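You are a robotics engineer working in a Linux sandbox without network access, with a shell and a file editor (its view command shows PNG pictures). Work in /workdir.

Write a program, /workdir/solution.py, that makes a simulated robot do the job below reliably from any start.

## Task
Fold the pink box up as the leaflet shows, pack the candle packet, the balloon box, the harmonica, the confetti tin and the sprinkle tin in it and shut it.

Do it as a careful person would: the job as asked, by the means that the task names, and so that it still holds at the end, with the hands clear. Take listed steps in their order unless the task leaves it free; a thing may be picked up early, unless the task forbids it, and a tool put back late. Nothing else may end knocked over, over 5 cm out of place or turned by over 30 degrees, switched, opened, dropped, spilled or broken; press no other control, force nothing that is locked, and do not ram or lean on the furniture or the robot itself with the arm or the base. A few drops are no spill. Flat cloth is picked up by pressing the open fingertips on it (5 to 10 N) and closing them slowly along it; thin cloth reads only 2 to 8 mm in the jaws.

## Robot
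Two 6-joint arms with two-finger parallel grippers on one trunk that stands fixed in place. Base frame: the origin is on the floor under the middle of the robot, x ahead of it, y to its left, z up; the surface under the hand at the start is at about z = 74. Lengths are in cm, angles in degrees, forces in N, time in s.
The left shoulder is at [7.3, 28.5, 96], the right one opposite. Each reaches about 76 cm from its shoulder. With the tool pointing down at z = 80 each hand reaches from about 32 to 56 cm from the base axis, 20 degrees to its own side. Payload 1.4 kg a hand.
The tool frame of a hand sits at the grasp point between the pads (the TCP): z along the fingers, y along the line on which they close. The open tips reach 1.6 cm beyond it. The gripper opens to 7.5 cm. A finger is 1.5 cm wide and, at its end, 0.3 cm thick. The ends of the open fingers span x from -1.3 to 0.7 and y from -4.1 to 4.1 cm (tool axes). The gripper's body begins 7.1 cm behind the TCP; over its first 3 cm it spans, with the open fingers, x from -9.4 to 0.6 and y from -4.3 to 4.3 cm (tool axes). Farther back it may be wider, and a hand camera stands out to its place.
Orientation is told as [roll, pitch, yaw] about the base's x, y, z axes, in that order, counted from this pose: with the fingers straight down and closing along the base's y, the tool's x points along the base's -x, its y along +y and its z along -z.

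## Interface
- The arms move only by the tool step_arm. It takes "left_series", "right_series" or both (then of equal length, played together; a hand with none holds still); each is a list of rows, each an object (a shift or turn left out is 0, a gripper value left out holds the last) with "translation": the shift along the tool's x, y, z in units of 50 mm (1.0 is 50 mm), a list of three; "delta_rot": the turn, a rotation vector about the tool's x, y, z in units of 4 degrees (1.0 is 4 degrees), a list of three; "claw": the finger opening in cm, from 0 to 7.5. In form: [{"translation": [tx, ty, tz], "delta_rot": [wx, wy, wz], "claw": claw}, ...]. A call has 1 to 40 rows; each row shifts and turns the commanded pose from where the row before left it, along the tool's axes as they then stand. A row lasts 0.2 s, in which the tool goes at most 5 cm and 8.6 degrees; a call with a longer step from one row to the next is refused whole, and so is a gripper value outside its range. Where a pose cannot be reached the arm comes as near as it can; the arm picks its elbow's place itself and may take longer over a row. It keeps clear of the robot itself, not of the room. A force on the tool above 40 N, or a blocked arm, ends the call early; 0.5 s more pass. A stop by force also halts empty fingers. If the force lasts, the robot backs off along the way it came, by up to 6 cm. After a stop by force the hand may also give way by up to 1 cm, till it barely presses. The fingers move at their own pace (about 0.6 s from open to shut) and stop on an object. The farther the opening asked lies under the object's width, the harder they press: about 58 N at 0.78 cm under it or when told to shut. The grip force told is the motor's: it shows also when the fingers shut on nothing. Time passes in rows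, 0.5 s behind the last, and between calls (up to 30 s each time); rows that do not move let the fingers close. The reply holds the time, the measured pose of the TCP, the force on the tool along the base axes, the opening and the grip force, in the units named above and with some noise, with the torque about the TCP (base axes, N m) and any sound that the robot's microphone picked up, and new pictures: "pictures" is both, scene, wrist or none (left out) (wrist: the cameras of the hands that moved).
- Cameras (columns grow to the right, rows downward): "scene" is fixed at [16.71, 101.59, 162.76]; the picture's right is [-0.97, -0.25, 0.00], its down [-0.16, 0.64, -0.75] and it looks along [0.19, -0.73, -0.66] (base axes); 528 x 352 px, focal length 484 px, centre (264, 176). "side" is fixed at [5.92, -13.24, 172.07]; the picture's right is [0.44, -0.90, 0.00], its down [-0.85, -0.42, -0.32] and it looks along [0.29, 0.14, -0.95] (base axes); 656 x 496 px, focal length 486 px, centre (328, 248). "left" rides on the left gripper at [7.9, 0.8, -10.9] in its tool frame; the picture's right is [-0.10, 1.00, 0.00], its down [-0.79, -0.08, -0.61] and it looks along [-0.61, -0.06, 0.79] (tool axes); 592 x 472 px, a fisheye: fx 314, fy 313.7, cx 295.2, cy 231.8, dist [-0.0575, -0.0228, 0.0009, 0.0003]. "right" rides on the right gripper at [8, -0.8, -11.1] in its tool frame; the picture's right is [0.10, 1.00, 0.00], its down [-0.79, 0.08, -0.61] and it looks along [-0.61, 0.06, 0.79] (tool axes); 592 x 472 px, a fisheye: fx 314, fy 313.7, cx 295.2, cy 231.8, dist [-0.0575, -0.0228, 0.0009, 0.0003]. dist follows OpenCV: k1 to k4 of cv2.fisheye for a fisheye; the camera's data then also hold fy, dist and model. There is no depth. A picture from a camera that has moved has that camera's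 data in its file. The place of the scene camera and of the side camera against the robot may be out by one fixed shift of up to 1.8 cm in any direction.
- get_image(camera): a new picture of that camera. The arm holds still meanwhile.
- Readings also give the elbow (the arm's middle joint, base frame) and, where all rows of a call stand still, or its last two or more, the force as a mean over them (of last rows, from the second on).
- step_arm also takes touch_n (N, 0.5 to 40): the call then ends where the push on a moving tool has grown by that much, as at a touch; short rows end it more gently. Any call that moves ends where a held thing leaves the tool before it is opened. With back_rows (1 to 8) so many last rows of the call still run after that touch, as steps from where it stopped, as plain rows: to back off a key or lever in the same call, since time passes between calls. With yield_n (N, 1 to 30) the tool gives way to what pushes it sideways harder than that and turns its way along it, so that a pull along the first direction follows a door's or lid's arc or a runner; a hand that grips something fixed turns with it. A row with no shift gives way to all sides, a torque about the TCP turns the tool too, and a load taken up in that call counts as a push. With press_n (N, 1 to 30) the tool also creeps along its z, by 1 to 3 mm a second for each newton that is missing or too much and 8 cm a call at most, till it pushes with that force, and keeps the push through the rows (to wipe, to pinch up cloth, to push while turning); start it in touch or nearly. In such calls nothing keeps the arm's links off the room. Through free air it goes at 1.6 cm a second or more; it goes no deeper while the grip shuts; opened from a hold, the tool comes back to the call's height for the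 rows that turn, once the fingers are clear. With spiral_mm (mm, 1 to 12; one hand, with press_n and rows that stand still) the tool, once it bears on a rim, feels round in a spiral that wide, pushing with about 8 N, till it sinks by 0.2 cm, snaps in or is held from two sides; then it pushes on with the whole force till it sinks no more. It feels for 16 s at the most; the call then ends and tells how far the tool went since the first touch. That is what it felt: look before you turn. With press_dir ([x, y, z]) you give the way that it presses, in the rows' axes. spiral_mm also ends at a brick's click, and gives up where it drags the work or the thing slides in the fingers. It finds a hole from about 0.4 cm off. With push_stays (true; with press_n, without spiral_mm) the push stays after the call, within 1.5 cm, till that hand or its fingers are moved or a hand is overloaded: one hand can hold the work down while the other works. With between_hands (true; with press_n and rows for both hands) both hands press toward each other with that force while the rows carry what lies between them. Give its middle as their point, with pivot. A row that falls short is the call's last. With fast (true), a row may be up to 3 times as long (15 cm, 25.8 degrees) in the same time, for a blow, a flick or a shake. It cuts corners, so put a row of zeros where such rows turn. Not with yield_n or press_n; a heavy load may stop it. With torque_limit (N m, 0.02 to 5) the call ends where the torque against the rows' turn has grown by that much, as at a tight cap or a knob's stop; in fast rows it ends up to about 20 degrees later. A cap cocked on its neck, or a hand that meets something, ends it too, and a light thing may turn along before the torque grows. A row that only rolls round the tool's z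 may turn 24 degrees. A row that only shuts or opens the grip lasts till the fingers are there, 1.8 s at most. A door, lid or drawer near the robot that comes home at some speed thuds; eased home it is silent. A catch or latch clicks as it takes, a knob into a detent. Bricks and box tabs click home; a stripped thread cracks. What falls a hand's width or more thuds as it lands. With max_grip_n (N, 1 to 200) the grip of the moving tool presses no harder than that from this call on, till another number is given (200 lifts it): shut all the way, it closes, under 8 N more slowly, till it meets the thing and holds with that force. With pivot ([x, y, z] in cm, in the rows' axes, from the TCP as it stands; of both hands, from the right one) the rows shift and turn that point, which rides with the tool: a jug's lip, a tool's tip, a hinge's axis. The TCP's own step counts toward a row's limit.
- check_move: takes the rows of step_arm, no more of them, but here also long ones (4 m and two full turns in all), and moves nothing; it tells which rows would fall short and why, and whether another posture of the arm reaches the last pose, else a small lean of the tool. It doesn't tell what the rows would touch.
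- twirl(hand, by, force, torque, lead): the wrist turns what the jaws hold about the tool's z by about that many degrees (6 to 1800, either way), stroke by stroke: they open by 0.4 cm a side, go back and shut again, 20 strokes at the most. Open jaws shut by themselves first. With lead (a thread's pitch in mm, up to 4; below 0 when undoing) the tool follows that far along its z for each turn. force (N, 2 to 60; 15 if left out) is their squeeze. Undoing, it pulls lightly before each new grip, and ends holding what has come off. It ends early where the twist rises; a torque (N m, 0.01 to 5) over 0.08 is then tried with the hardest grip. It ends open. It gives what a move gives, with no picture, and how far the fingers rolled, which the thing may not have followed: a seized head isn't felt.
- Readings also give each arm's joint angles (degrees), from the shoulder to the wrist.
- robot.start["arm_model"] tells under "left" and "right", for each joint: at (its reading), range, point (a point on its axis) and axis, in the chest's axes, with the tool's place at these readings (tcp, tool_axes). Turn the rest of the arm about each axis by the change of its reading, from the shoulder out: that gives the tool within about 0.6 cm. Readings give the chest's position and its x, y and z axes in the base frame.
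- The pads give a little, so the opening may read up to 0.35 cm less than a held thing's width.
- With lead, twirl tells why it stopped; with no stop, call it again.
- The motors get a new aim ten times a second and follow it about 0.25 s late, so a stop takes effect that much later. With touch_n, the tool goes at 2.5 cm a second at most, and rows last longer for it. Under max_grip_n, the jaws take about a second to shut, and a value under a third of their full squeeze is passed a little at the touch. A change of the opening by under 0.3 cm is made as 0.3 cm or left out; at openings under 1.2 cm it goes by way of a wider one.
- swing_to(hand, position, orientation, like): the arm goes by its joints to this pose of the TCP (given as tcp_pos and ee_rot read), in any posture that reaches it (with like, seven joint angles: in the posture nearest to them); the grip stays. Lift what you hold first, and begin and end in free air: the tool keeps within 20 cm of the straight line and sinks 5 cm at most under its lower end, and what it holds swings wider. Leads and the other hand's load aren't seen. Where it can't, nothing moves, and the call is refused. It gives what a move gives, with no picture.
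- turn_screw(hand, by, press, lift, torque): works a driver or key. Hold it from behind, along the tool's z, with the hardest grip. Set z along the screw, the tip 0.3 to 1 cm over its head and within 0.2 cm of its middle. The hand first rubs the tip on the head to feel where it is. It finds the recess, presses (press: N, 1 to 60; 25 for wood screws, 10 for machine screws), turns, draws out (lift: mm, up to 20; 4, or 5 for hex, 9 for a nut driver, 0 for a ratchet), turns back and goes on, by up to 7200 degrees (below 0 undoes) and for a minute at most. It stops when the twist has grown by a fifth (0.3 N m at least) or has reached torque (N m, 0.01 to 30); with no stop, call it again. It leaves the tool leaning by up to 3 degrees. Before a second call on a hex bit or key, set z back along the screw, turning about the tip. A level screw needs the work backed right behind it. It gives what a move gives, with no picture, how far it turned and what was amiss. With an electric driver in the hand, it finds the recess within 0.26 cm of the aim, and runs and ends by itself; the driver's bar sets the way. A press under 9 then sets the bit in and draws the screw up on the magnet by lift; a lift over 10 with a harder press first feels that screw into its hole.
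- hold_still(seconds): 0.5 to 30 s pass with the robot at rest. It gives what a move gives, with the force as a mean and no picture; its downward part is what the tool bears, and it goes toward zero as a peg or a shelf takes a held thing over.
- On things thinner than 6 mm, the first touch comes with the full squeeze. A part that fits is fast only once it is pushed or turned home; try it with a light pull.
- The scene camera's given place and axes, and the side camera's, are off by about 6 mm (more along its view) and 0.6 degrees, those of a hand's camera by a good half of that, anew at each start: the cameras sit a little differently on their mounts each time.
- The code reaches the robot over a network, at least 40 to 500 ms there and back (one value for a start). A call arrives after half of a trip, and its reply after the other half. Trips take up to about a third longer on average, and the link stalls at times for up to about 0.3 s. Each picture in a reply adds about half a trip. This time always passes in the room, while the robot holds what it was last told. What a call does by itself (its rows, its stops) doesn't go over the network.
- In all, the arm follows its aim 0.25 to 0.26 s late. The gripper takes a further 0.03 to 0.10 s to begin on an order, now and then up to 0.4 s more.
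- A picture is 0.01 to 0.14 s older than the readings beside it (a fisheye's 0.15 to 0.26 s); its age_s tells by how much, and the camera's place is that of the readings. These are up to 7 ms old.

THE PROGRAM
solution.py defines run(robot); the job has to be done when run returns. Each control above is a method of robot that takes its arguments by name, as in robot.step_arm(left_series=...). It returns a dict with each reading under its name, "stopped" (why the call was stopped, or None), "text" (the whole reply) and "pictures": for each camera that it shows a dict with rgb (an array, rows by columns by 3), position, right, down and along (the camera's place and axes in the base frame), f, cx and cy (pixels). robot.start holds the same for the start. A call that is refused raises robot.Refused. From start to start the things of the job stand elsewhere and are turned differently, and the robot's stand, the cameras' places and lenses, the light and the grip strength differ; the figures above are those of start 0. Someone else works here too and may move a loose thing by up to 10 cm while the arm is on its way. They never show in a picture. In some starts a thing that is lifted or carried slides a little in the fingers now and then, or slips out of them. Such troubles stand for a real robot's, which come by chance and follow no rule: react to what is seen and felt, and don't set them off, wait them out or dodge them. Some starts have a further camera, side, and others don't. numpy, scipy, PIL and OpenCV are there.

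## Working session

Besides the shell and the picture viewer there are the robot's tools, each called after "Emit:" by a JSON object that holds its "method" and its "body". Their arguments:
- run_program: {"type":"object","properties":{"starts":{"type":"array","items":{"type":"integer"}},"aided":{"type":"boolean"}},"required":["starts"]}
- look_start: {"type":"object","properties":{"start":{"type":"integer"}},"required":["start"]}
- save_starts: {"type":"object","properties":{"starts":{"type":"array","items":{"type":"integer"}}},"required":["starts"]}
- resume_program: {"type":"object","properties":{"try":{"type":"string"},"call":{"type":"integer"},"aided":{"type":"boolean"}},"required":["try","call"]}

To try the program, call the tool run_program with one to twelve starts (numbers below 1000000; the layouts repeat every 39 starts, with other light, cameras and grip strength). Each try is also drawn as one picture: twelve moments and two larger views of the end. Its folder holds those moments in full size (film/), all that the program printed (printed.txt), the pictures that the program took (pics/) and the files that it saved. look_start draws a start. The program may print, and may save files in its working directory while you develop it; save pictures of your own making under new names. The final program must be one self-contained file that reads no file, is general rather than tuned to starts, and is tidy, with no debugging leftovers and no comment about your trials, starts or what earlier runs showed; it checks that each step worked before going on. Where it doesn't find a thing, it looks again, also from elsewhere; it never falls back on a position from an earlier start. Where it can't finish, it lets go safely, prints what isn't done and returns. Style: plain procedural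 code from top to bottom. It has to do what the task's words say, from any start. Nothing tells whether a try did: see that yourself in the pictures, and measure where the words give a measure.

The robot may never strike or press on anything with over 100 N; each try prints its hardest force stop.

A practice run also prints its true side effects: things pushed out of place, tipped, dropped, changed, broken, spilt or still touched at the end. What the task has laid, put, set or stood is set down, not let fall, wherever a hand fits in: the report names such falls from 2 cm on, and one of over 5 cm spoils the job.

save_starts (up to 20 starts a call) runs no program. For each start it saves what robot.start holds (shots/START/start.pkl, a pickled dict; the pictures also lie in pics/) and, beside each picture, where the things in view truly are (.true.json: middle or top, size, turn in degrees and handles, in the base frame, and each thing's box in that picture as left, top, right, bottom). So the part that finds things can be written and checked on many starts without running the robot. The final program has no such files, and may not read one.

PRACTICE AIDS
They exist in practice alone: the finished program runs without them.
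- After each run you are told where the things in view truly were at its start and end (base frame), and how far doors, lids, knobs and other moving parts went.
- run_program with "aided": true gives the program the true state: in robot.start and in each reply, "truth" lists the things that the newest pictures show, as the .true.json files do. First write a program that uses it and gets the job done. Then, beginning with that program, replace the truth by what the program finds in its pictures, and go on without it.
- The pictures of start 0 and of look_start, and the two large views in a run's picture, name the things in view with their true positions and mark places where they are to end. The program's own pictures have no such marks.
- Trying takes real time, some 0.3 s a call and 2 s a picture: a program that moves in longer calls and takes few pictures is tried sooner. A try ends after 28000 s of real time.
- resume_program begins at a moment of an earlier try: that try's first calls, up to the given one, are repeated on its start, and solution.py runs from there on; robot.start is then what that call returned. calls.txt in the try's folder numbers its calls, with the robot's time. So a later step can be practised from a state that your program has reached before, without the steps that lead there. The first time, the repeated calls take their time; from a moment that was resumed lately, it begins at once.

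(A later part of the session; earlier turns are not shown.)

```bash
cd /workdir; python3 -c "
from PIL import Image
import pickle
d=pickle.load(open('shots/0/start.pkl','rb'))
im=Image.fromarray(d['pictures']['side']['rgb']).crop((280,0,540,200)).resize((1300,1000),Image.LANCZOS); im.save('tmp/a.png')
W=Image.new('RGB',(528*3,352*4))
for i in range(12):
    d=pickle.load(open(f'shots/{i}/start.pkl','rb'))
    W.paste(Image.fromarray(d['pictures']['scene']['rgb']),(528*(i%3),352*(i//3)))
W.save('tmp/b.png')
"
```

```text
(no output)
```

View /workdir/tmp/a.png

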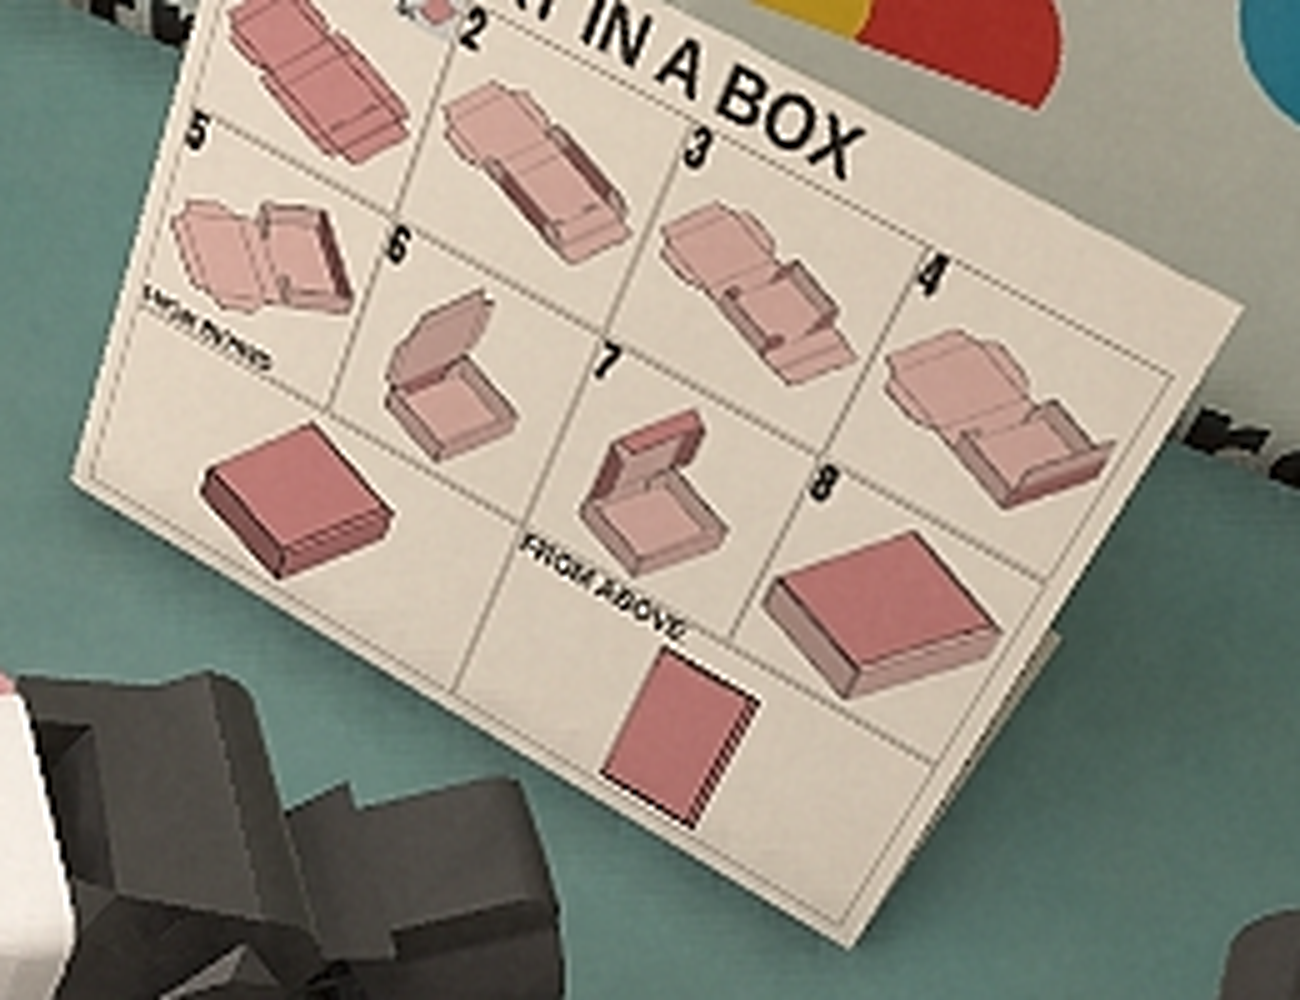

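View /workdir/tmp/b.png

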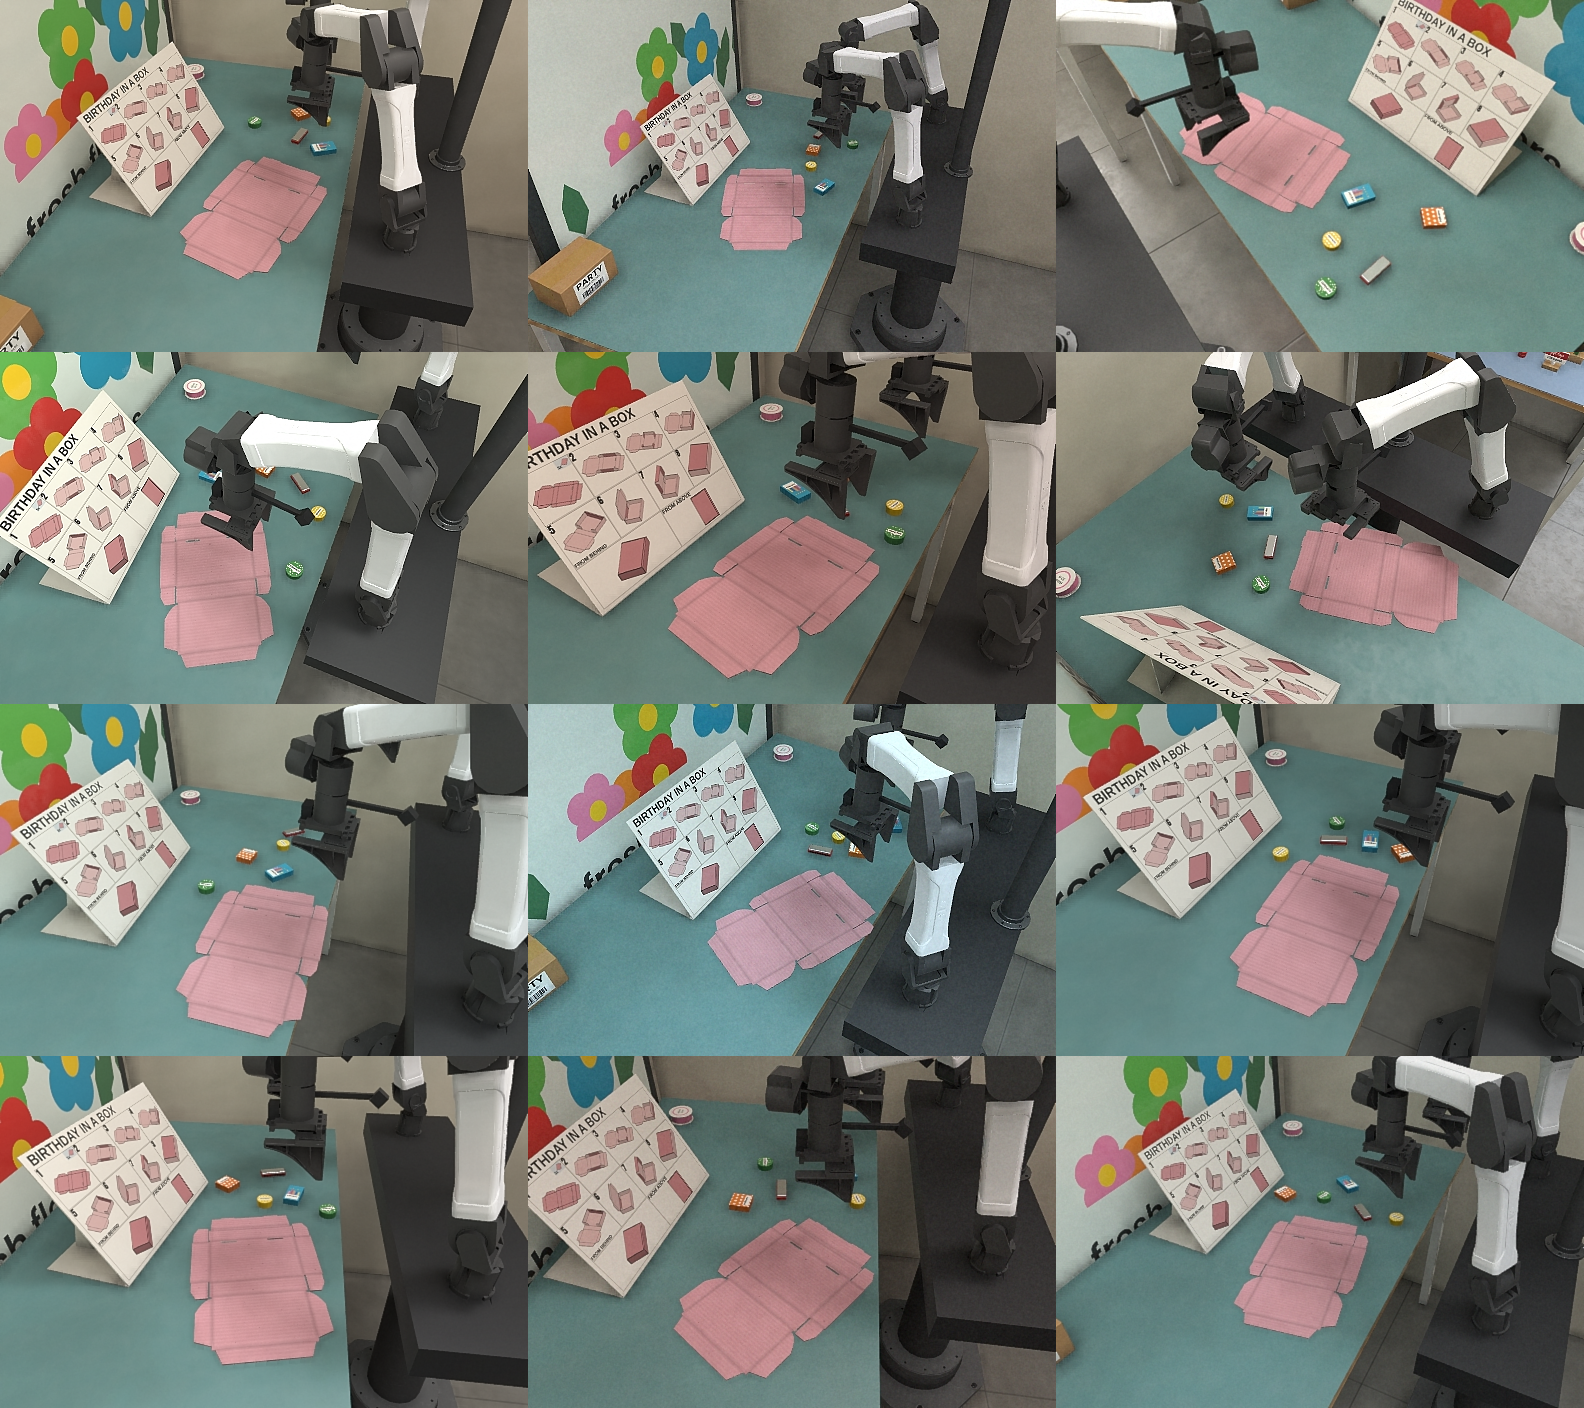

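```bash
cd /workdir; cat > tools/geo.py <<'E'
import json,pickle,glob,numpy as np,collections
acc=collections.defaultdict(lambda: collections.defaultdict(list))
for s in range(39):
    th={}
    for f in glob.glob(f'shots/{s}/pics/*.true.json'):
        for t in json.load(open(f))['things']: th[t['name']]=t
    b=th['pink box']
    # better yaw
    a=np.array(th['pink box right side']['pivot'])-np.array(th['pink box left side']['pivot']) if 'pink box right side' in th and 'pink box left side' in th else None
    y=np.radians(b['yaw']) if a is None else np.arctan2(a[1],a[0])
    R=np.array([[np.cos(y),-np.sin(y),0],[np.sin(y),np.cos(y),0],[0,0,1]])
    c=np.array(b['centre']);c[2]=74
    for n,t in th.items():
        if n.startswith('pink box '):
            for k in ['centre','pivot','top']:
                if k in t: acc[n][k].append(R.T@(np.array(t[k])-c))
            if 'handles' in t: acc[n]['h'].append(R.T@(np.array(t['handles'][0])-c))
            if 'axis' in t: acc[n]['axis'].append(R.T@np.array(t['axis']))
            if 'now' in t: acc[n]['now'].append([t['now']]+t['shut_open'])
for n in acc:
    print(n,{k:(np.round(np.mean(v,0),2).tolist(),round(float(np.std(v,0).max()),2),len(v)) for k,v in acc[n].items()})
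E
python3 tools/geo.py
```

```text
pink box inside {'top': ([0.01, 0.16, 0.3], 0.05, 39)}
pink box left front ear {'centre': ([-11.58, -8.76, 0.1], 0.05, 39), 'pivot': ([-11.66, -6.34, 0.1], 0.06, 39), 'h': ([-10.77, -10.58, 0.1], 0.06, 39), 'axis': ([-1.0, -0.0, 0.0], 0.0, 39), 'now': ([0.0, 90.0, 0.0], 0.0, 39)}
pink box inner wall {'centre': ([0.02, -13.17, 0.1], 0.06, 37), 'pivot': ([0.01, -11.24, 0.1], 0.06, 37), 'h': ([0.01, -14.28, 0.1], 0.07, 37), 'axis': ([-1.0, 0.0, 0.0], 0.0, 37), 'now': ([0.0, 90.0, 0.0], 0.0, 37)}
pink box wall top {'centre': ([0.02, -10.92, 0.1], 0.06, 39), 'pivot': ([0.02, -10.57, 0.1], 0.06, 39), 'axis': ([-1.0, -0.0, 0.0], 0.0, 39), 'now': ([0.0, 90.0, 0.0], 0.0, 39)}
pink box front wall {'centre': ([0.01, -8.64, 0.1], 0.05, 39), 'pivot': ([0.01, -6.66, 0.1], 0.05, 39), 'axis': ([-1.0, -0.0, 0.0], 0.0, 39), 'now': ([0.0, 90.0, 0.0], 0.0, 39)}
pink box left side {'centre': ([-11.61, -0.02, 0.1], 0.05, 39), 'pivot': ([-9.63, -0.01, 0.1], 0.05, 39), 'axis': ([-0.0, 1.0, 0.0], 0.0, 39), 'now': ([0.0, 90.0, 0.0], 0.0, 39)}
pink box right front ear {'centre': ([11.6, -8.75, 0.1], 0.05, 18), 'pivot': ([11.68, -6.32, 0.1], 0.05, 18), 'h': ([11.2, -10.55, 0.1], 0.05, 18), 'axis': ([-1.0, 0.0, 0.0], 0.0, 18), 'now': ([0.0, 90.0, 0.0], 0.0, 18)}
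pink box left back ear {'centre': ([-11.58, 8.53, 0.1], 0.05, 39), 'pivot': ([-11.67, 6.3, 0.1], 0.06, 39), 'h': ([-10.78, 10.16, 0.1], 0.06, 39), 'axis': ([1.0, 0.0, 0.0], 0.0, 39), 'now': ([0.0, 90.0, 0.0], 0.0, 39)}
pink box back wall {'centre': ([-0.0, 8.62, 0.1], 0.05, 39), 'pivot': ([0.0, 6.64, 0.1], 0.05, 39), 'axis': ([1.0, 0.0, 0.0], 0.0, 39), 'now': ([0.0, 90.0, 0.0], 0.0, 39)}
pink box right side {'centre': ([11.61, -0.01, 0.1], 0.05, 17), 'pivot': ([9.66, -0.0, 0.1], 0.04, 17), 'axis': ([-0.0, -1.0, 0.0], 0.0, 17), 'now': ([0.0, 90.0, 0.0], 0.0, 17)}
pink box left lid wing {'centre': ([-10.66, 16.96, 0.1], 0.07, 25), 'pivot': ([-9.22, 16.71, 0.1], 0.06, 25), 'h': ([-11.53, 17.79, 0.1], 0.08, 25), 'axis': ([-0.0, 1.0, 0.0], 0.0, 25), 'now': ([0.0, 90.0, 0.0], 0.0, 25)}
pink box lid {'centre': ([-0.03, 16.71, 0.1], 0.07, 18), 'pivot': ([-0.02, 10.55, 0.1], 0.05, 18), 'axis': ([1.0, 0.0, 0.0], 0.01, 18), 'now': ([0.0, 90.0, 0.0], 0.0, 18)}
pink box lid flap {'centre': ([-0.03, 24.38, 0.1], 0.03, 2), 'pivot': ([-0.07, 22.89, 0.1], 0.06, 2), 'h': ([-0.04, 25.16, 0.1], 0.04, 2), 'axis': ([1.0, 0.01, 0.0], 0.0, 2), 'now': ([0.0, 90.0, 0.0], 0.0, 2)}
```

Emit:
{"method": "look_start", "body": {"start": 15}}

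```text
time_s: 0.0
left_tcp_pos: [37.08, 34.52, 95.2]
left_ee_rot: [0.1, -0.2, -0.7]
left_contact_force: [-0.2, -0.3, 0.7]
left_moment: [-0.03, 0.01, -0.02]
left_grip_width: 7.51
left_grasp_force: 0.1
left_joint angles: [-7.2, 18.8, 0.0, 88.9, 72.1, 90.1, -7.9]
left_elbow: [16.4, 31.3, 121.0]
right_tcp_pos: [32.53, -8.04, 95.27]
right_ee_rot: [0.1, -0.5, 0.2]
right_contact_force: [-0.8, 0.5, -0.2]
right_moment: [0.0, -0.02, 0.03]
right_grip_width: 7.51
right_grasp_force: 0.1
right_joint angles: [35.5, 23.5, 0.0, 82.3, 73.7, 90.2, 35.3]
right_elbow: [16.2, -22.71, 120.2]
chest position: [0.0, 0.0, 96.0]
chest axes: [[1.0, 0.0, 0.0], [0.0, 1.0, 0.0], [0.0, 0.0, 1.0]]
pictures: runs/003_start15/pics/000_scene.png, runs/003_start15/pics/000_right.png, runs/003_start15/pics/000_left.png, runs/003_start15/pics/000_side.png
```

```bash
cd /workdir; cat > tools/common.py <<'E'
import json,pickle,glob,numpy as np,cv2
from PIL import Image
def truth(s):
    th={}
    for f in glob.glob(f'/workdir/shots/{s}/pics/*.true.json'):
        for t in json.load(open(f))['things']: th[t['name']]=t
    return th
def start(s): return pickle.load(open(f'/workdir/shots/{s}/start.pkl','rb'))
def project(pic,P):
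    P=np.asarray(P,float); d=P-np.array(pic['position'])
    x=d@np.array(pic['right']);y=d@np.array(pic['down']);z=d@np.array(pic['along'])
    if pic.get('model')=='fisheye':
        r=np.hypot(x,y)+1e-9; t=np.arctan2(r,z); k=pic['dist']
        td=t*(1+k[0]*t**2+k[1]*t**4+k[2]*t**6+k[3]*t**8)
        return np.stack([pic['cx']+pic['f']*td*x/r,pic['cy']+pic['fy']*td*y/r],-1)
    return np.stack([pic['cx']+pic['f']*x/z,pic['cy']+pic['f']*y/z],-1)
def ortho(pic,c,yaw,xr,yr,ppc,z):
    y=np.radians(yaw);R=np.array([[np.cos(y),-np.sin(y)],[np.sin(y),np.cos(y)]])
    u,v=np.meshgrid(np.arange(xr[0],xr[1],1/ppc),np.arange(yr[1],yr[0],-1/ppc))
    p=np.stack([u,v],-1)@R.T+np.array(c[:2])
    P=np.concatenate([p,np.full(u.shape+(1,),z)],-1)
    q=project(pic,P).astype(np.float32)
    return cv2.remap(pic['rgb'],q[...,0],q[...,1],cv2.INTER_CUBIC)
E
cat > tools/avg.py <<'E'
from common import *
ims=[]
for s in range(39):
    th=truth(s);d=start(s);b=th['pink box']
    for c in ['scene','side']:
        o=ortho(d['pictures'][c],b['centre'],b['yaw'],(-18,18),(-19,31),20,74.3)
        f=o.astype(int);m=(f[...,0]-f[...,1]>25)
        ims.append((m.sum(),s,c,o))
ims.sort(key=lambda t:-t[0])
print([(a,b,c) for a,b,c,_ in ims[:20]])
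g=lambda o:np.clip((o[...,0].astype(np.float32)-o[...,1]+30)/80,0,1)
ref=cv2.GaussianBlur(g(ims[4][3]),(0,0),3)
acc=[]
for a,s,c,o in ims[:24]:
    W=np.eye(3,dtype=np.float32)
    try:
        cc,W=cv2.findTransformECC(cv2.GaussianBlur(ref,(0,0),12),cv2.GaussianBlur(g(o),(0,0),12),W,cv2.MOTION_HOMOGRAPHY)
        cc,W=cv2.findTransformECC(ref,cv2.GaussianBlur(g(o),(0,0),3),W,cv2.MOTION_HOMOGRAPHY)
    except Exception as e: continue
    if cc>0.98: acc.append((cv2.warpPerspective(o,W,o.shape[1::-1],flags=cv2.INTER_CUBIC+cv2.WARP_INVERSE_MAP),W))
print(len(acc))
m=np.mean([a for a,_ in acc],0).astype(np.uint8)
Wm=np.mean([w for _,w in acc],0)
m=cv2.warpPerspective(m,Wm,m.shape[1::-1])
m=cv2.addWeighted(m,2.0,cv2.GaussianBlur(m,(0,0),4),-1.0,0)
for x in range(-15,16,5): cv2.line(m,((x+18)*20,0),((x+18)*20,12),(255,255,0),1);cv2.putText(m,str(x),((x+18)*20,24),0,.4,(255,255,0))
for y in range(-15,31,5): cv2.line(m,(0,(31-y)*20),(12,(31-y)*20),(255,255,0),1);cv2.putText(m,str(y),(14,(31-y)*20),0,.4,(255,255,0))
Image.fromarray(m).save('/workdir/tmp/a.png')
E
cd tools; python3 avg.py
```

```text
[(np.int64(427015), 20, 'scene'), (np.int64(424933), 30, 'scene'), (np.int64(421036), 32, 'scene'), (np.int64(415172), 18, 'scene'), (np.int64(413754), 33, 'scene'), (np.int64(413649), 36, 'scene'), (np.int64(412250), 4, 'scene'), (np.int64(410629), 19, 'scene'), (np.int64(410273), 1, 'scene'), (np.int64(409217), 9, 'scene'), (np.int64(408988), 8, 'scene'), (np.int64(408331), 14, 'scene'), (np.int64(408032), 17, 'scene'), (np.int64(407856), 23, 'scene'), (np.int64(406859), 11, 'scene'), (np.int64(406295), 26, 'side'), (np.int64(406285), 25, 'scene'), (np.int64(405635), 34, 'scene'), (np.int64(404681), 10, 'scene'), (np.int64(403783), 16, 'scene')]
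1
```

View /workdir/tmp/a.png

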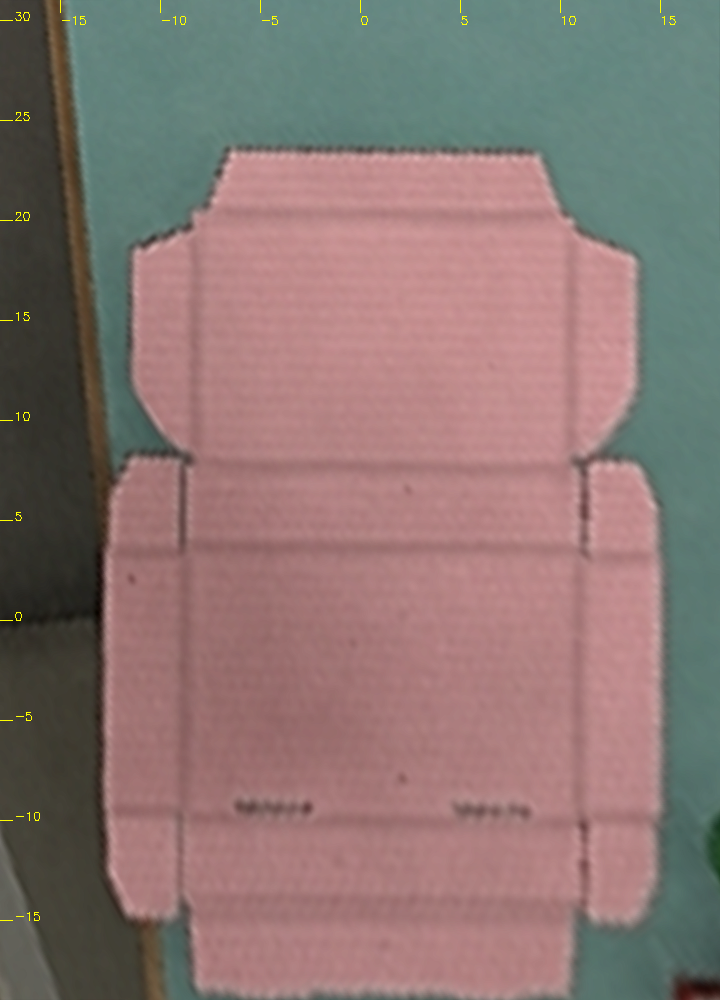

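```bash
cd /workdir
cat > solution.py <<'E'
import numpy as np, os, sys, time, json
from scipy.spatial.transform import Rotation as Ro
def run(robot):
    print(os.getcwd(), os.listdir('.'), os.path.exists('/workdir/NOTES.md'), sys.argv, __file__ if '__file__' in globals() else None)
    s=robot.start
    print(s.keys()); print(s.get('truth'))
    def show(r): print({k:v for k,v in r.items() if k.startswith('left') or k in('time_s','stopped')})
    t=time.time()
    r=robot.step_arm(left_series=[{'translation':[-0.4,0,0]}]*5); show(r); print(r['text']); print(r.keys()); print(r.get('truth'))
    for i in range(3):
        r=robot.step_arm(left_series=[{}]); show(r)
    r=robot.step_arm(left_series=[{'translation':[0.4,0,0]}]*5); show(r)
    r=robot.step_arm(left_series=[{'translation':[0,0,0.4]}]*5); show(r)
    for i in range(6):
        r=robot.step_arm(left_series=[{'translation':[0,0,-0.02]}]); show(r)
    for i in range(6):
        r=robot.step_arm(left_series=[{'translation':[0,0.02,0]}]); show(r)
    print(robot.check_move(left_series=[{'translation':[-10,0,0]}]))
    print(time.time()-t)
    r=robot.get_image(camera='left'); print(r.keys(), r.get('truth'))
    print(time.time()-t)
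E
```

```text
(no output)
```

Emit:
{"method": "run_program", "body": {"starts": [4], "aided": true}}

```text
start 4: the program ran to its end; ended at 16 s after 20 calls; force stops 0; side effects: none; picture: runs/004_start4/film.png
truly, at the start (base frame, cm): pink box middle [44.4, 20.5, 74.1], turned -10.0 degrees; candle packet middle [57.4, -1.9, 74.8], turned 70.0 degrees; pink box inside top [44.4, 20.7, 74.3], turned -10.0 degrees; balloon box middle [50.9, -13.8, 74.9], turned 8.0 degrees; harmonica middle [45.7, -1.7, 74.8], turned -42.0 degrees; confetti tin middle [30.8, 1.5, 74.8], turned 1.0 degrees; sprinkle tin middle [34.4, -7.8, 74.9], turned 76.0 degrees; pink box left side middle [33.0, 22.5, 74.1], turned to 0.0 degrees (shut 90.0, open 0.0); pink box left front ear middle [31.5, 13.9, 74.1], turned to 0.0 degrees (shut 90.0, open 0.0); pink box left back ear middle [34.5, 30.9, 74.1], turned to 0.0 degrees (shut 90.0, open 0.0); pink box front wall middle [42.9, 12.0, 74.1], turned to -0.0 degrees (shut 90.0, open 0.0); pink box wall top middle [42.5, 9.7, 74.1], turned to -0.0 degrees (shut 90.0, open 0.0); pink box back wall middle [45.9, 29.0, 74.1], turned to -0.0 degrees (shut 90.0, open 0.0); pink box inner wall middle [42.1, 7.5, 74.1], turned to 0.0 degrees (shut 90.0, open 0.0); pink box left lid wing middle [36.8, 39.1, 74.1], turned to 0.0 degrees (shut 90.0, open 0.0); pink box lid middle [47.3, 37.0, 74.1], turned to -0.0 degrees (shut 90.0, open 0.0)
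truly, at the end (base frame, cm): pink box middle [44.4, 20.5, 74.1], turned -10.0 degrees; candle packet middle [57.4, -1.9, 74.8], turned 70.0 degrees; pink box inside top [44.4, 20.7, 74.3], turned -10.0 degrees; balloon box middle [50.9, -13.8, 74.9], turned 8.0 degrees; harmonica middle [45.7, -1.7, 74.8], turned -42.0 degrees; confetti tin middle [30.8, 1.5, 74.8], turned 1.0 degrees; sprinkle tin middle [34.4, -7.8, 74.9], turned 76.0 degrees; pink box left side middle [33.0, 22.5, 74.1], turned to 0.0 degrees (shut 90.0, open 0.0); pink box left front ear middle [31.5, 13.9, 74.1], turned to 0.0 degrees (shut 90.0, open 0.0); pink box left back ear middle [34.5, 30.9, 74.1], turned to 0.0 degrees (shut 90.0, open 0.0); pink box front wall middle [42.9, 12.0, 74.1], turned to -0.0 degrees (shut 90.0, open 0.0); pink box wall top middle [42.5, 9.7, 74.1], turned to -0.0 degrees (shut 90.0, open 0.0); pink box back wall middle [45.9, 29.0, 74.1], turned to -0.0 degrees (shut 90.0, open 0.0); pink box inner wall middle [42.1, 7.5, 74.1], turned to 0.0 degrees (shut 90.0, open 0.0); pink box left lid wing middle [36.8, 39.1, 74.1], turned to 0.0 degrees (shut 90.0, open 0.0); pink box lid middle [47.3, 37.0, 74.1], turned to -0.0 degrees (shut 90.0, open 0.0)
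truly, parts that move: pink box left side turns from 90 (shut) to 0 (open) degrees: 0 at the start, 0 to 0 on the way, 0 at the end; pink box left front ear turns from 90 (shut) to 0 (open) degrees: 0 at the start, 0 to 0 on the way, 0 at the end; pink box left back ear turns from 90 (shut) to 0 (open) degrees: 0 at the start, 0 to 0 on the way, 0 at the end; pink box front wall turns from 90 (shut) to 0 (open) degrees: -0 at the start, -0 to -0 on the way, -0 at the end; pink box wall top turns from 90 (shut) to 0 (open) degrees: -0 at the start, -0 to -0 on the way, -0 at the end; pink box back wall turns from 90 (shut) to 0 (open) degrees: -0 at the start, -0 to -0 on the way, -0 at the end; pink box inner wall turns from 90 (shut) to 0 (open) degrees: 0 at the start, 0 to 0 on the way, 0 at the end; pink box left lid wing turns from 90 (shut) to 0 (open) degrees: 0 at the start, 0 to 0 on the way, 0 at the end
 [74.0, 74.3]}, {'name': 'candle packet', 'centre': [57.4, -1.9, 74.8], 'size': [4.0, 7.0, 1.7], 'yaw': 70.0, 'tilt': 0, 'foot_top_z': [74.0, 75.7]}, {'name': 'pink box inside', 'top': [44.4, 20.7, 74.3], 'size': [16.6, 9.6], 'yaw': -10.0}, {'name': 'balloon box', 'centre': [50.9, -13.8, 74.9], 'size': [4.5, 5.0, 1.8], 'yaw': 8.0, 'tilt': 0, 'foot_top_z': [74.0, 75.8]}, {'name': 'harmonica', 'centre': [45.7, -1.7, 74.8], 'size': [7.0, 2.5, 1.7], 'yaw': -42.0, 'tilt': 0, 'foot_top_z': [74.0, 75.7]}, {'name': 'confetti tin', 'centre': [30.8, 1.5, 74.8], 'size': [4.4, 4.4, 1.7], 'yaw': 1.0, 'tilt': 0, 'foot_top_z': [74.0, 75.7]}, {'name': 'sprinkle tin', 'centre': [34.4, -7.8, 74.9], 'size': [4.0, 4.0, 1.8], 'yaw': 76.0, 'tilt': 0, 'foot_top_z': [74.0, 75.8]}, {'name': 'pink box left side', 'centre': [33.0, 22.5, 74.1], 'moves': 'turns', 'axis': [0.17, 0.98, 0.0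], 'pivot': [34.9, 22.1, 74.1], 'now': 0.0, 'shut_open': [90.0, 0.0]}, {'name': 'pink box left front ear', 'centre': [31.5, 13.9, 74.1], 'handles': [[32.0, 11.9, 74.1]], 'moves': 'turns', 'axis': [-0.98, 0.17, 0.0], 'pivot': [31.8, 16.3, 74.1], 'now': 0.0, 'shut_open': [90.0, 0.0]}, {'name': 'pink box left back ear', 'centre': [34.5, 30.9, 74.1], 'handles': [[35.5, 32.4, 74.1]], 'moves': 'turns', 'axis': [0.98, -0.17, 0.0], 'pivot': [34.0, 28.7, 74.1], 'now': 0.0, 'shut_open': [90.0, 0.0]}, {'name': 'pink box front wall', 'centre': [42.9, 12.0, 74.1], 'moves': 'turns', 'axis': [-0.98, 0.17, 0.0], 'pivot': [43.2, 13.9, 74.1], 'now': -0.0, 'shut_open': [90.0, 0.0]}, {'name': 'pink box wall top', 'centre': [42.5, 9.7, 74.1], 'moves': 'turns', 'axis': [-0.98, 0.17, 0.0], 'pivot': [42.6, 10.1, 74.1], 'now': -0.0, 'shut_open': [90.0, 0.0]}, {'name': 'pink box back wall', 'centre': [45.9, 29.0, 74.1], 'moves': 'turns', 'axis': [0.98, -0.17, 0.0], 'pivot': [45.5, 27.0, 74.1], 'now': -0.0, 'shut_open': [90.0, 0.0]}, {'name': 'pink box inner wall', 'centre': [42.1, 7.5, 74.1], 'handles': [[41.9, 6.4, 74.1]], 'moves': 'turns', 'axis': [-0.98, 0.17, 0.0], 'pivot': [42.5, 9.4, 74.1], 'now': 0.0, 'shut_open': [90.0, 0.0]}, {'name': 'pink box left lid wing', 'centre': [36.8, 39.1, 74.1], 'handles': [[36.1, 40.0, 74.1]], 'moves': 'turns', 'axis': [0.17, 0.98, 0.0], 'pivot': [38.2, 38.6, 74.1], 'now': 0.0, 'shut_open': [90.0, 0.0]}, {'name': 'pink box lid', 'centre': [47.3, 37.0, 74.1], 'moves': 'turns', 'axis': [0.98, -0.17, 0.0], 'pivot': [46.2, 30.9, 74.1], 'now': -0.0, 'shut_open': [90.0, 0.0]}]
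14.123451471328735
```

```bash
cd /workdir; ls -R runs/004_start4; cut -c1-420 runs/004_start4/printed.txt | head -70; head -5 runs/004_start4/calls.txt
```

```text
runs/004_start4:
calls.txt
film
film.png
pics
printed.txt
solution.py

runs/004_start4/film:
00_0s.png
01_0s.png
02_5s.png
03_5s.png
04_5s.png
05_11s.png
06_11s.png
07_16s.png
08_16s.png
09_16s.png
10_16s.png
11_16s.png

runs/004_start4/pics:
000_left.json
000_left.png
000_right.json
000_right.png
000_scene.json
000_scene.png
000_side.json
000_side.png
023_left.json
023_left.png
dict_keys(['stopped', 'text', 'time_s', 'left_tcp_pos', 'left_ee_rot', 'left_contact_force', 'left_moment', 'left_grip_width', 'left_grasp_force', 'left_joint angles', 'left_elbow', 'right_tcp_pos', 'right_ee_rot', 'right_contact_force', 'right_moment', 'right_grip_width', 'right_grasp_force', 'right_joint angles', 'right_elbow', 'chest position', 'chest axes', 'truth', 'pictures', 'arm_model'])
[{'name': 'pink box', 'centre': [44.4, 20.5, 74.1], 'size': [19.3, 13.3, 0.3], 'yaw': -10.0, 'tilt': 0, 'foot_top_z': [74.0, 74.3]}, {'name': 'candle packet', 'centre': [57.4, -1.9, 74.8], 'size': [4.0, 7.0, 1.7], 'yaw': 70.0, 'tilt': 0, 'foot_top_z': [74.0, 75.7]}, {'name': 'pink box inside', 'top': [44.4, 20.7, 74.3], 'size': [16.6, 9.6], 'yaw': -10.0}, {'name': 'balloon box', 'centre': [50.9, -13.8, 74.9], 'size':
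{'stopped': None, 'time_s': 1.6, 'left_tcp_pos': [43.77, 20.13, 95.34], 'left_ee_rot': [-0.3, -0.8, 0.1], 'left_contact_force': [-3.5, 0.3, -1.2], 'left_moment': [0.0, -0.02, -0.01], 'left_grip_width': 7.51, 'left_grasp_force': 0.0, 'left_joint angles': [13.1, 36.8, 0.0, 61.7, 80.6, 89.9, 13.2], 'left_elbow': [23.41, 26.0, 117.11], "left joints allow a turn about the tool's z of": [130.0, -100.0]}
time_s: 1.6
left_tcp_pos: [43.77, 20.13, 95.34]
left_ee_rot: [-0.3, -0.8, 0.1]
left_contact_force: [-3.5, 0.3, -1.2]
left_moment: [0.0, -0.02, -0.01]
left_grip_width: 7.51
left_grasp_force: 0.0
left_joint angles: [13.1, 36.8, 0.0, 61.7, 80.6, 89.9, 13.2]
left_elbow: [23.41, 26.0, 117.11]
right_tcp_pos: [31.08, -12.04, 95.16]
right_ee_rot: [0.6, -0.1, 0.3]
right_contact_force: [-0.3, 0.4, 0.7]
right_moment: [-0.01, -0.02, 0.0]
right_grip_width: 7.51
right_grasp_force: 0.0
right_joint angles: [31.1, 15.8, 0.0, 92.9, 70.8, 89.5, 30.9]
right_elbow: [13.9, -25.2, 121.41]
left joints allow a turn about the tool's z of: [130.0, -100.0]
chest position: [0.0, -0.01, 96.01]
chest axes: [[1.0, 0.0, 0.0], [0.0, 1.0, 0.0], [0.0, 0.0, 1.0]]
dict_keys(['stopped', 'text', 'time_s', 'left_tcp_pos', 'left_ee_rot', 'left_contact_force', 'left_moment', 'left_grip_width', 'left_grasp_force', 'left_joint angles', 'left_elbow', 'right_tcp_pos', 'right_ee_rot', 'right_contact_force', 'right_moment', 'right_grip_width', 'right_grasp_force', 'right_joint angles', 'right_elbow', "left joints allow a turn about the tool's z of", 'chest position', 'chest axes', 'truth
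[{'name': 'pink box', 'centre': [44.4, 20.5, 74.1], 'size': [19.3, 13.3, 0.3], 'yaw': -10.0, 'tilt': 0, 'foot_top_z': [74.0, 74.3]}, {'name': 'candle packet', 'centre': [57.4, -1.9, 74.8], 'size': [4.0, 7.0, 1.7], 'yaw': 70.0, 'tilt': 0, 'foot_top_z': [74.0, 75.7]}, {'name': 'pink box inside', 'top': [44.4, 20.7, 74.3], 'size': [16.6, 9.6], 'yaw': -10.0}, {'name': 'balloon box', 'centre': [50.9, -13.8, 74.9], 'size':
{'stopped': None, 'time_s': 2.3, 'left_tcp_pos': [43.81, 20.12, 95.36], 'left_ee_rot': [-0.3, -0.9, 0.1], 'left_contact_force': [-2.2, 0.3, -1.5], 'left_mean force': [-2.46, 0.15, -0.64], 'left_moment': [0.0, 0.0, -0.01], 'left_grip_width': 7.51, 'left_grasp_force': 0.1, 'left_joint angles': [13.1, 36.8, 0.0, 61.7, 80.6, 89.9, 13.2], 'left_elbow': [23.31, 26.0, 117.1], "left joints allow a turn about the tool's z of"
{'stopped': None, 'time_s': 3.1, 'left_tcp_pos': [43.82, 20.12, 95.36], 'left_ee_rot': [-0.3, -0.9, 0.1], 'left_contact_force': [-2.2, 0.4, -0.2], 'left_mean force': [-2.29, 0.29, -0.59], 'left_moment': [0.02, -0.02, 0.03], 'left_grip_width': 7.51, 'left_grasp_force': 0.0, 'left_joint angles': [13.1, 36.8, 0.0, 61.6, 80.6, 89.9, 13.2], 'left_elbow': [23.4, 25.99, 117.1], "left joints allow a turn about the tool's z o
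{'stopped': None, 'time_s': 3.9, 'left_tcp_pos': [43.82, 20.12, 95.36], 'left_ee_rot': [-0.3, -0.9, 0.1], 'left_contact_force': [-2.0, 0.2, -1.1], 'left_mean force': [-2.07, 0.19, -0.8], 'left_moment': [0.01, 0.0, 0.0], 'left_grip_width': 7.51, 'left_grasp_force': 0.0, 'left_joint angles': [13.1, 36.8, 0.0, 61.6, 80.6, 89.9, 13.2], 'left_elbow': [23.4, 25.99, 117.1], "left joints allow a turn about the tool's z of": 
{'stopped': None, 'time_s': 5.4, 'left_tcp_pos': [34.11, 20.42, 94.76], 'left_ee_rot': [0.0, 0.4, -0.2], 'left_contact_force': [1.7, 0.2, 0.9], 'left_moment': [-0.01, 0.03, 0.01], 'left_grip_width': 7.51, 'left_grasp_force': 0.1, 'left_joint angles': [16.4, 15.3, 0.0, 94.6, 70.5, 89.8, 16.2], 'left_elbow': [14.59, 27.51, 121.51], "left joints allow a turn about the tool's z of": [140.0, -100.0]}
{'stopped': None, 'time_s': 7.0, 'left_tcp_pos': [34.35, 20.33, 85.64], 'left_ee_rot': [-0.4, -1.0, -0.2], 'left_contact_force': [0.1, 0.1, 0.2], 'left_moment': [0.02, 0.06, -0.03], 'left_grip_width': 7.51, 'left_grasp_force': 0.2, 'left_joint angles': [16.4, 20.0, 0.0, 109.7, 49.2, 89.8, 16.2], 'left_elbow': [16.59, 26.92, 120.79], "left joints allow a turn about the tool's z of": [140.0, -100.0]}
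{'stopped': None, 'time_s': 7.8, 'left_tcp_pos': [34.32, 20.3, 85.65], 'left_ee_rot': [-0.4, -0.9, -0.2], 'left_contact_force': [1.4, 0.5, 0.2], 'left_moment': [0.02, 0.02, -0.01], 'left_grip_width': 7.51, 'left_grasp_force': 0.1, 'left_joint angles': [16.4, 20.0, 0.0, 109.7, 49.2, 89.8, 16.3], 'left_elbow': [16.59, 26.92, 120.79], "left joints allow a turn about the tool's z of": [140.0, -100.0]}
{'stopped': None, 'time_s': 8.5, 'left_tcp_pos': [34.32, 20.3, 85.64], 'left_ee_rot': [-0.4, -0.9, -0.2], 'left_contact_force': [-0.4, 0.0, 0.2], 'left_moment': [0.0, 0.01, -0.03], 'left_grip_width': 7.51, 'left_grasp_force': 0.1, 'left_joint angles': [16.4, 20.0, 0.0, 109.7, 49.2, 89.8, 16.3], 'left_elbow': [16.59, 26.92, 120.79], "left joints allow a turn about the tool's z of": [140.0, -100.0]}
{'stopped': None, 'time_s': 9.3, 'left_tcp_pos': [34.28, 20.22, 85.65], 'left_ee_rot': [-0.4, -0.9, -0.2], 'left_contact_force': [-0.3, -0.2, -0.6], 'left_moment': [0.01, 0.0, -0.01], 'left_grip_width': 7.51, 'left_grasp_force': 0.0, 'left_joint angles': [16.6, 20.0, 0.0, 109.7, 49.3, 89.8, 16.4], 'left_elbow': [16.59, 26.81, 120.81], "left joints allow a turn about the tool's z of": [140.0, -100.0]}
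{'stopped': None, 'time_s': 10.1, 'left_tcp_pos': [34.23, 20.22, 85.66], 'left_ee_rot': [-0.4, -0.8, -0.1], 'left_contact_force': [-1.4, 0.6, -0.4], 'left_moment': [-0.06, -0.03, -0.02], 'left_grip_width': 7.51, 'left_grasp_force': 0.2, 'left_joint angles': [16.6, 20.0, 0.0, 109.7, 49.4, 89.8, 16.5], 'left_elbow': [16.59, 26.81, 120.81], "left joints allow a turn about the tool's z of": [140.0, -100.0]}
{'stopped': None, 'time_s': 10.8, 'left_tcp_pos': [34.19, 20.23, 85.69], 'left_ee_rot': [-0.4, -0.7, -0.1], 'left_contact_force': [-0.8, 0.3, -0.4], 'left_moment': [0.02, -0.03, -0.03], 'left_grip_width': 7.51, 'left_grasp_force': 0.1, 'left_joint angles': [16.6, 20.0, 0.0, 109.7, 49.5, 89.8, 16.5], 'left_elbow': [16.59, 26.81, 120.81], "left joints allow a turn about the tool's z of": [140.0, -100.0]}
{'stopped': None, 'time_s': 11.6, 'left_tcp_pos': [34.19, 20.23, 85.69], 'left_ee_rot': [-0.4, -0.7, -0.2], 'left_contact_force': [0.2, 0.3, -0.4], 'left_moment': [-0.03, 0.0, 0.01], 'left_grip_width': 7.51, 'left_grasp_force': 0.1, 'left_joint angles': [16.6, 20.0, 0.0, 109.7, 49.5, 89.8, 16.5], 'left_elbow': [16.59, 26.81, 120.81], "left joints allow a turn about the tool's z of": [140.0, -100.0]}
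{'stopped': None, 'time_s': 12.4, 'left_tcp_pos': [34.14, 20.26, 85.71], 'left_ee_rot': [-0.3, -0.6, -0.1], 'left_contact_force': [0.0, -0.2, -0.1], 'left_moment': [0.02, 0.0, -0.02], 'left_grip_width': 7.51, 'left_grasp_force': 0.1, 'left_joint angles': [16.6, 20.0, 0.0, 109.7, 49.7, 89.8, 16.4], 'left_elbow': [16.6, 26.91, 120.81], "left joints allow a turn about the tool's z of": [140.0, -100.0]}
{'stopped': None, 'time_s': 13.1, 'left_tcp_pos': [34.19, 20.33, 85.68], 'left_ee_rot': [-0.3, -0.6, 0.0], 'left_contact_force': [-0.2, -0.3, -0.1], 'left_moment': [-0.04, -0.01, 0.02], 'left_grip_width': 7.51, 'left_grasp_force': 0.1, 'left_joint angles': [16.4, 20.0, 0.0, 109.7, 49.6, 89.8, 16.4], 'left_elbow': [16.6, 26.91, 120.81], "left joints allow a turn about the tool's z of": [140.0, -100.0]}
{'stopped': None, 'time_s': 13.9, 'left_tcp_pos': [34.2, 20.38, 85.69], 'left_ee_rot': [-0.3, -0.6, 0.1], 'left_contact_force': [-0.5, -0.5, -0.3], 'left_moment': [-0.01, 0.0, 0.04], 'left_grip_width': 7.51, 'left_grasp_force': 0.1, 'left_joint angles': [16.3, 20.0, 0.0, 109.7, 49.6, 89.8, 16.4], 'left_elbow': [16.6, 26.91, 120.81], "left joints allow a turn about the tool's z of": [140.0, -100.0]}
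{'stopped': None, 'time_s': 14.7, 'left_tcp_pos': [34.19, 20.39, 85.69], 'left_ee_rot': [-0.3, -0.6, 0.1], 'left_contact_force': [0.0, 0.8, -0.4], 'left_moment': [0.02, -0.04, 0.04], 'left_grip_width': 7.51, 'left_grasp_force': 0.1, 'left_joint angles': [16.3, 20.0, 0.0, 109.7, 49.6, 89.8, 16.4], 'left_elbow': [16.6, 26.91, 120.81], "left joints allow a turn about the tool's z of": [140.0, -100.0]}
{'stopped': None, 'time_s': 15.4, 'left_tcp_pos': [34.2, 20.41, 85.69], 'left_ee_rot': [-0.3, -0.6, 0.1], 'left_contact_force': [0.6, -1.0, 0.6], 'left_moment': [-0.01, -0.02, 0.05], 'left_grip_width': 7.51, 'left_grasp_force': 0.1, 'left_joint angles': [16.3, 20.0, 0.0, 109.7, 49.6, 89.8, 16.4], 'left_elbow': [16.6, 26.91, 120.81], "left joints allow a turn about the tool's z of": [140.0, -100.0]}
{'stopped': None, 'time_s': 16.2, 'left_tcp_pos': [34.25, 20.56, 85.68], 'left_ee_rot': [-0.3, -0.6, 0.1], 'left_contact_force': [0.6, -0.3, -0.3], 'left_moment': [0.0, -0.03, 0.0], 'left_grip_width': 7.51, 'left_grasp_force': 0.0, 'left_joint angles': [16.0, 20.0, 0.0, 109.7, 49.6, 89.8, 16.1], 'left_elbow': [16.59, 26.98, 120.81], "left joints allow a turn about the tool's z of": [140.0, -100.0]}
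{'stopped': None, 'text': 'left hand would fall short: row 1 (row 1: joint 4 at its end (1 is at the shoulder); short by 31.4 cm and 0.0 degrees; no clear posture reaches the last pose from here)', 'left hand would fall short': 'row 1 (row 1: joint 4 at its end (1 is at the shoulder); short by 31.4 cm and 0.0 degrees; no clear posture reaches the last pose from here)', 'truth': [{'name': 'pink box', 'centre': [44.4, 
13.073981523513794
dict_keys(['stopped', 'text', 'taken', 'truth', 'pictures']) [{'name': 'pink box', 'centre': [44.4, 20.5, 74.1], 'size': [19.3, 13.3, 0.3], 'yaw': -10.0, 'tilt': 0, 'foot_top_z': [74.0, 74.3]}, {'name': 'candle packet', 'centre': [57.4, -1.9, 74.8], 'size': [4.0, 7.0, 1.7], 'yaw': 70.0, 'tilt': 0, 'foot_top_z': [74.0, 75.7]}, {'name': 'pink box inside', 'top': [44.4, 20.7, 74.3], 'size': [16.6, 9.6], 'yaw': -10.0}, {
14.123451471328735
1 1.6 s step_arm
2 2.3 s step_arm
3 3.1 s step_arm
4 3.9 s step_arm
5 5.4 s step_arm
```

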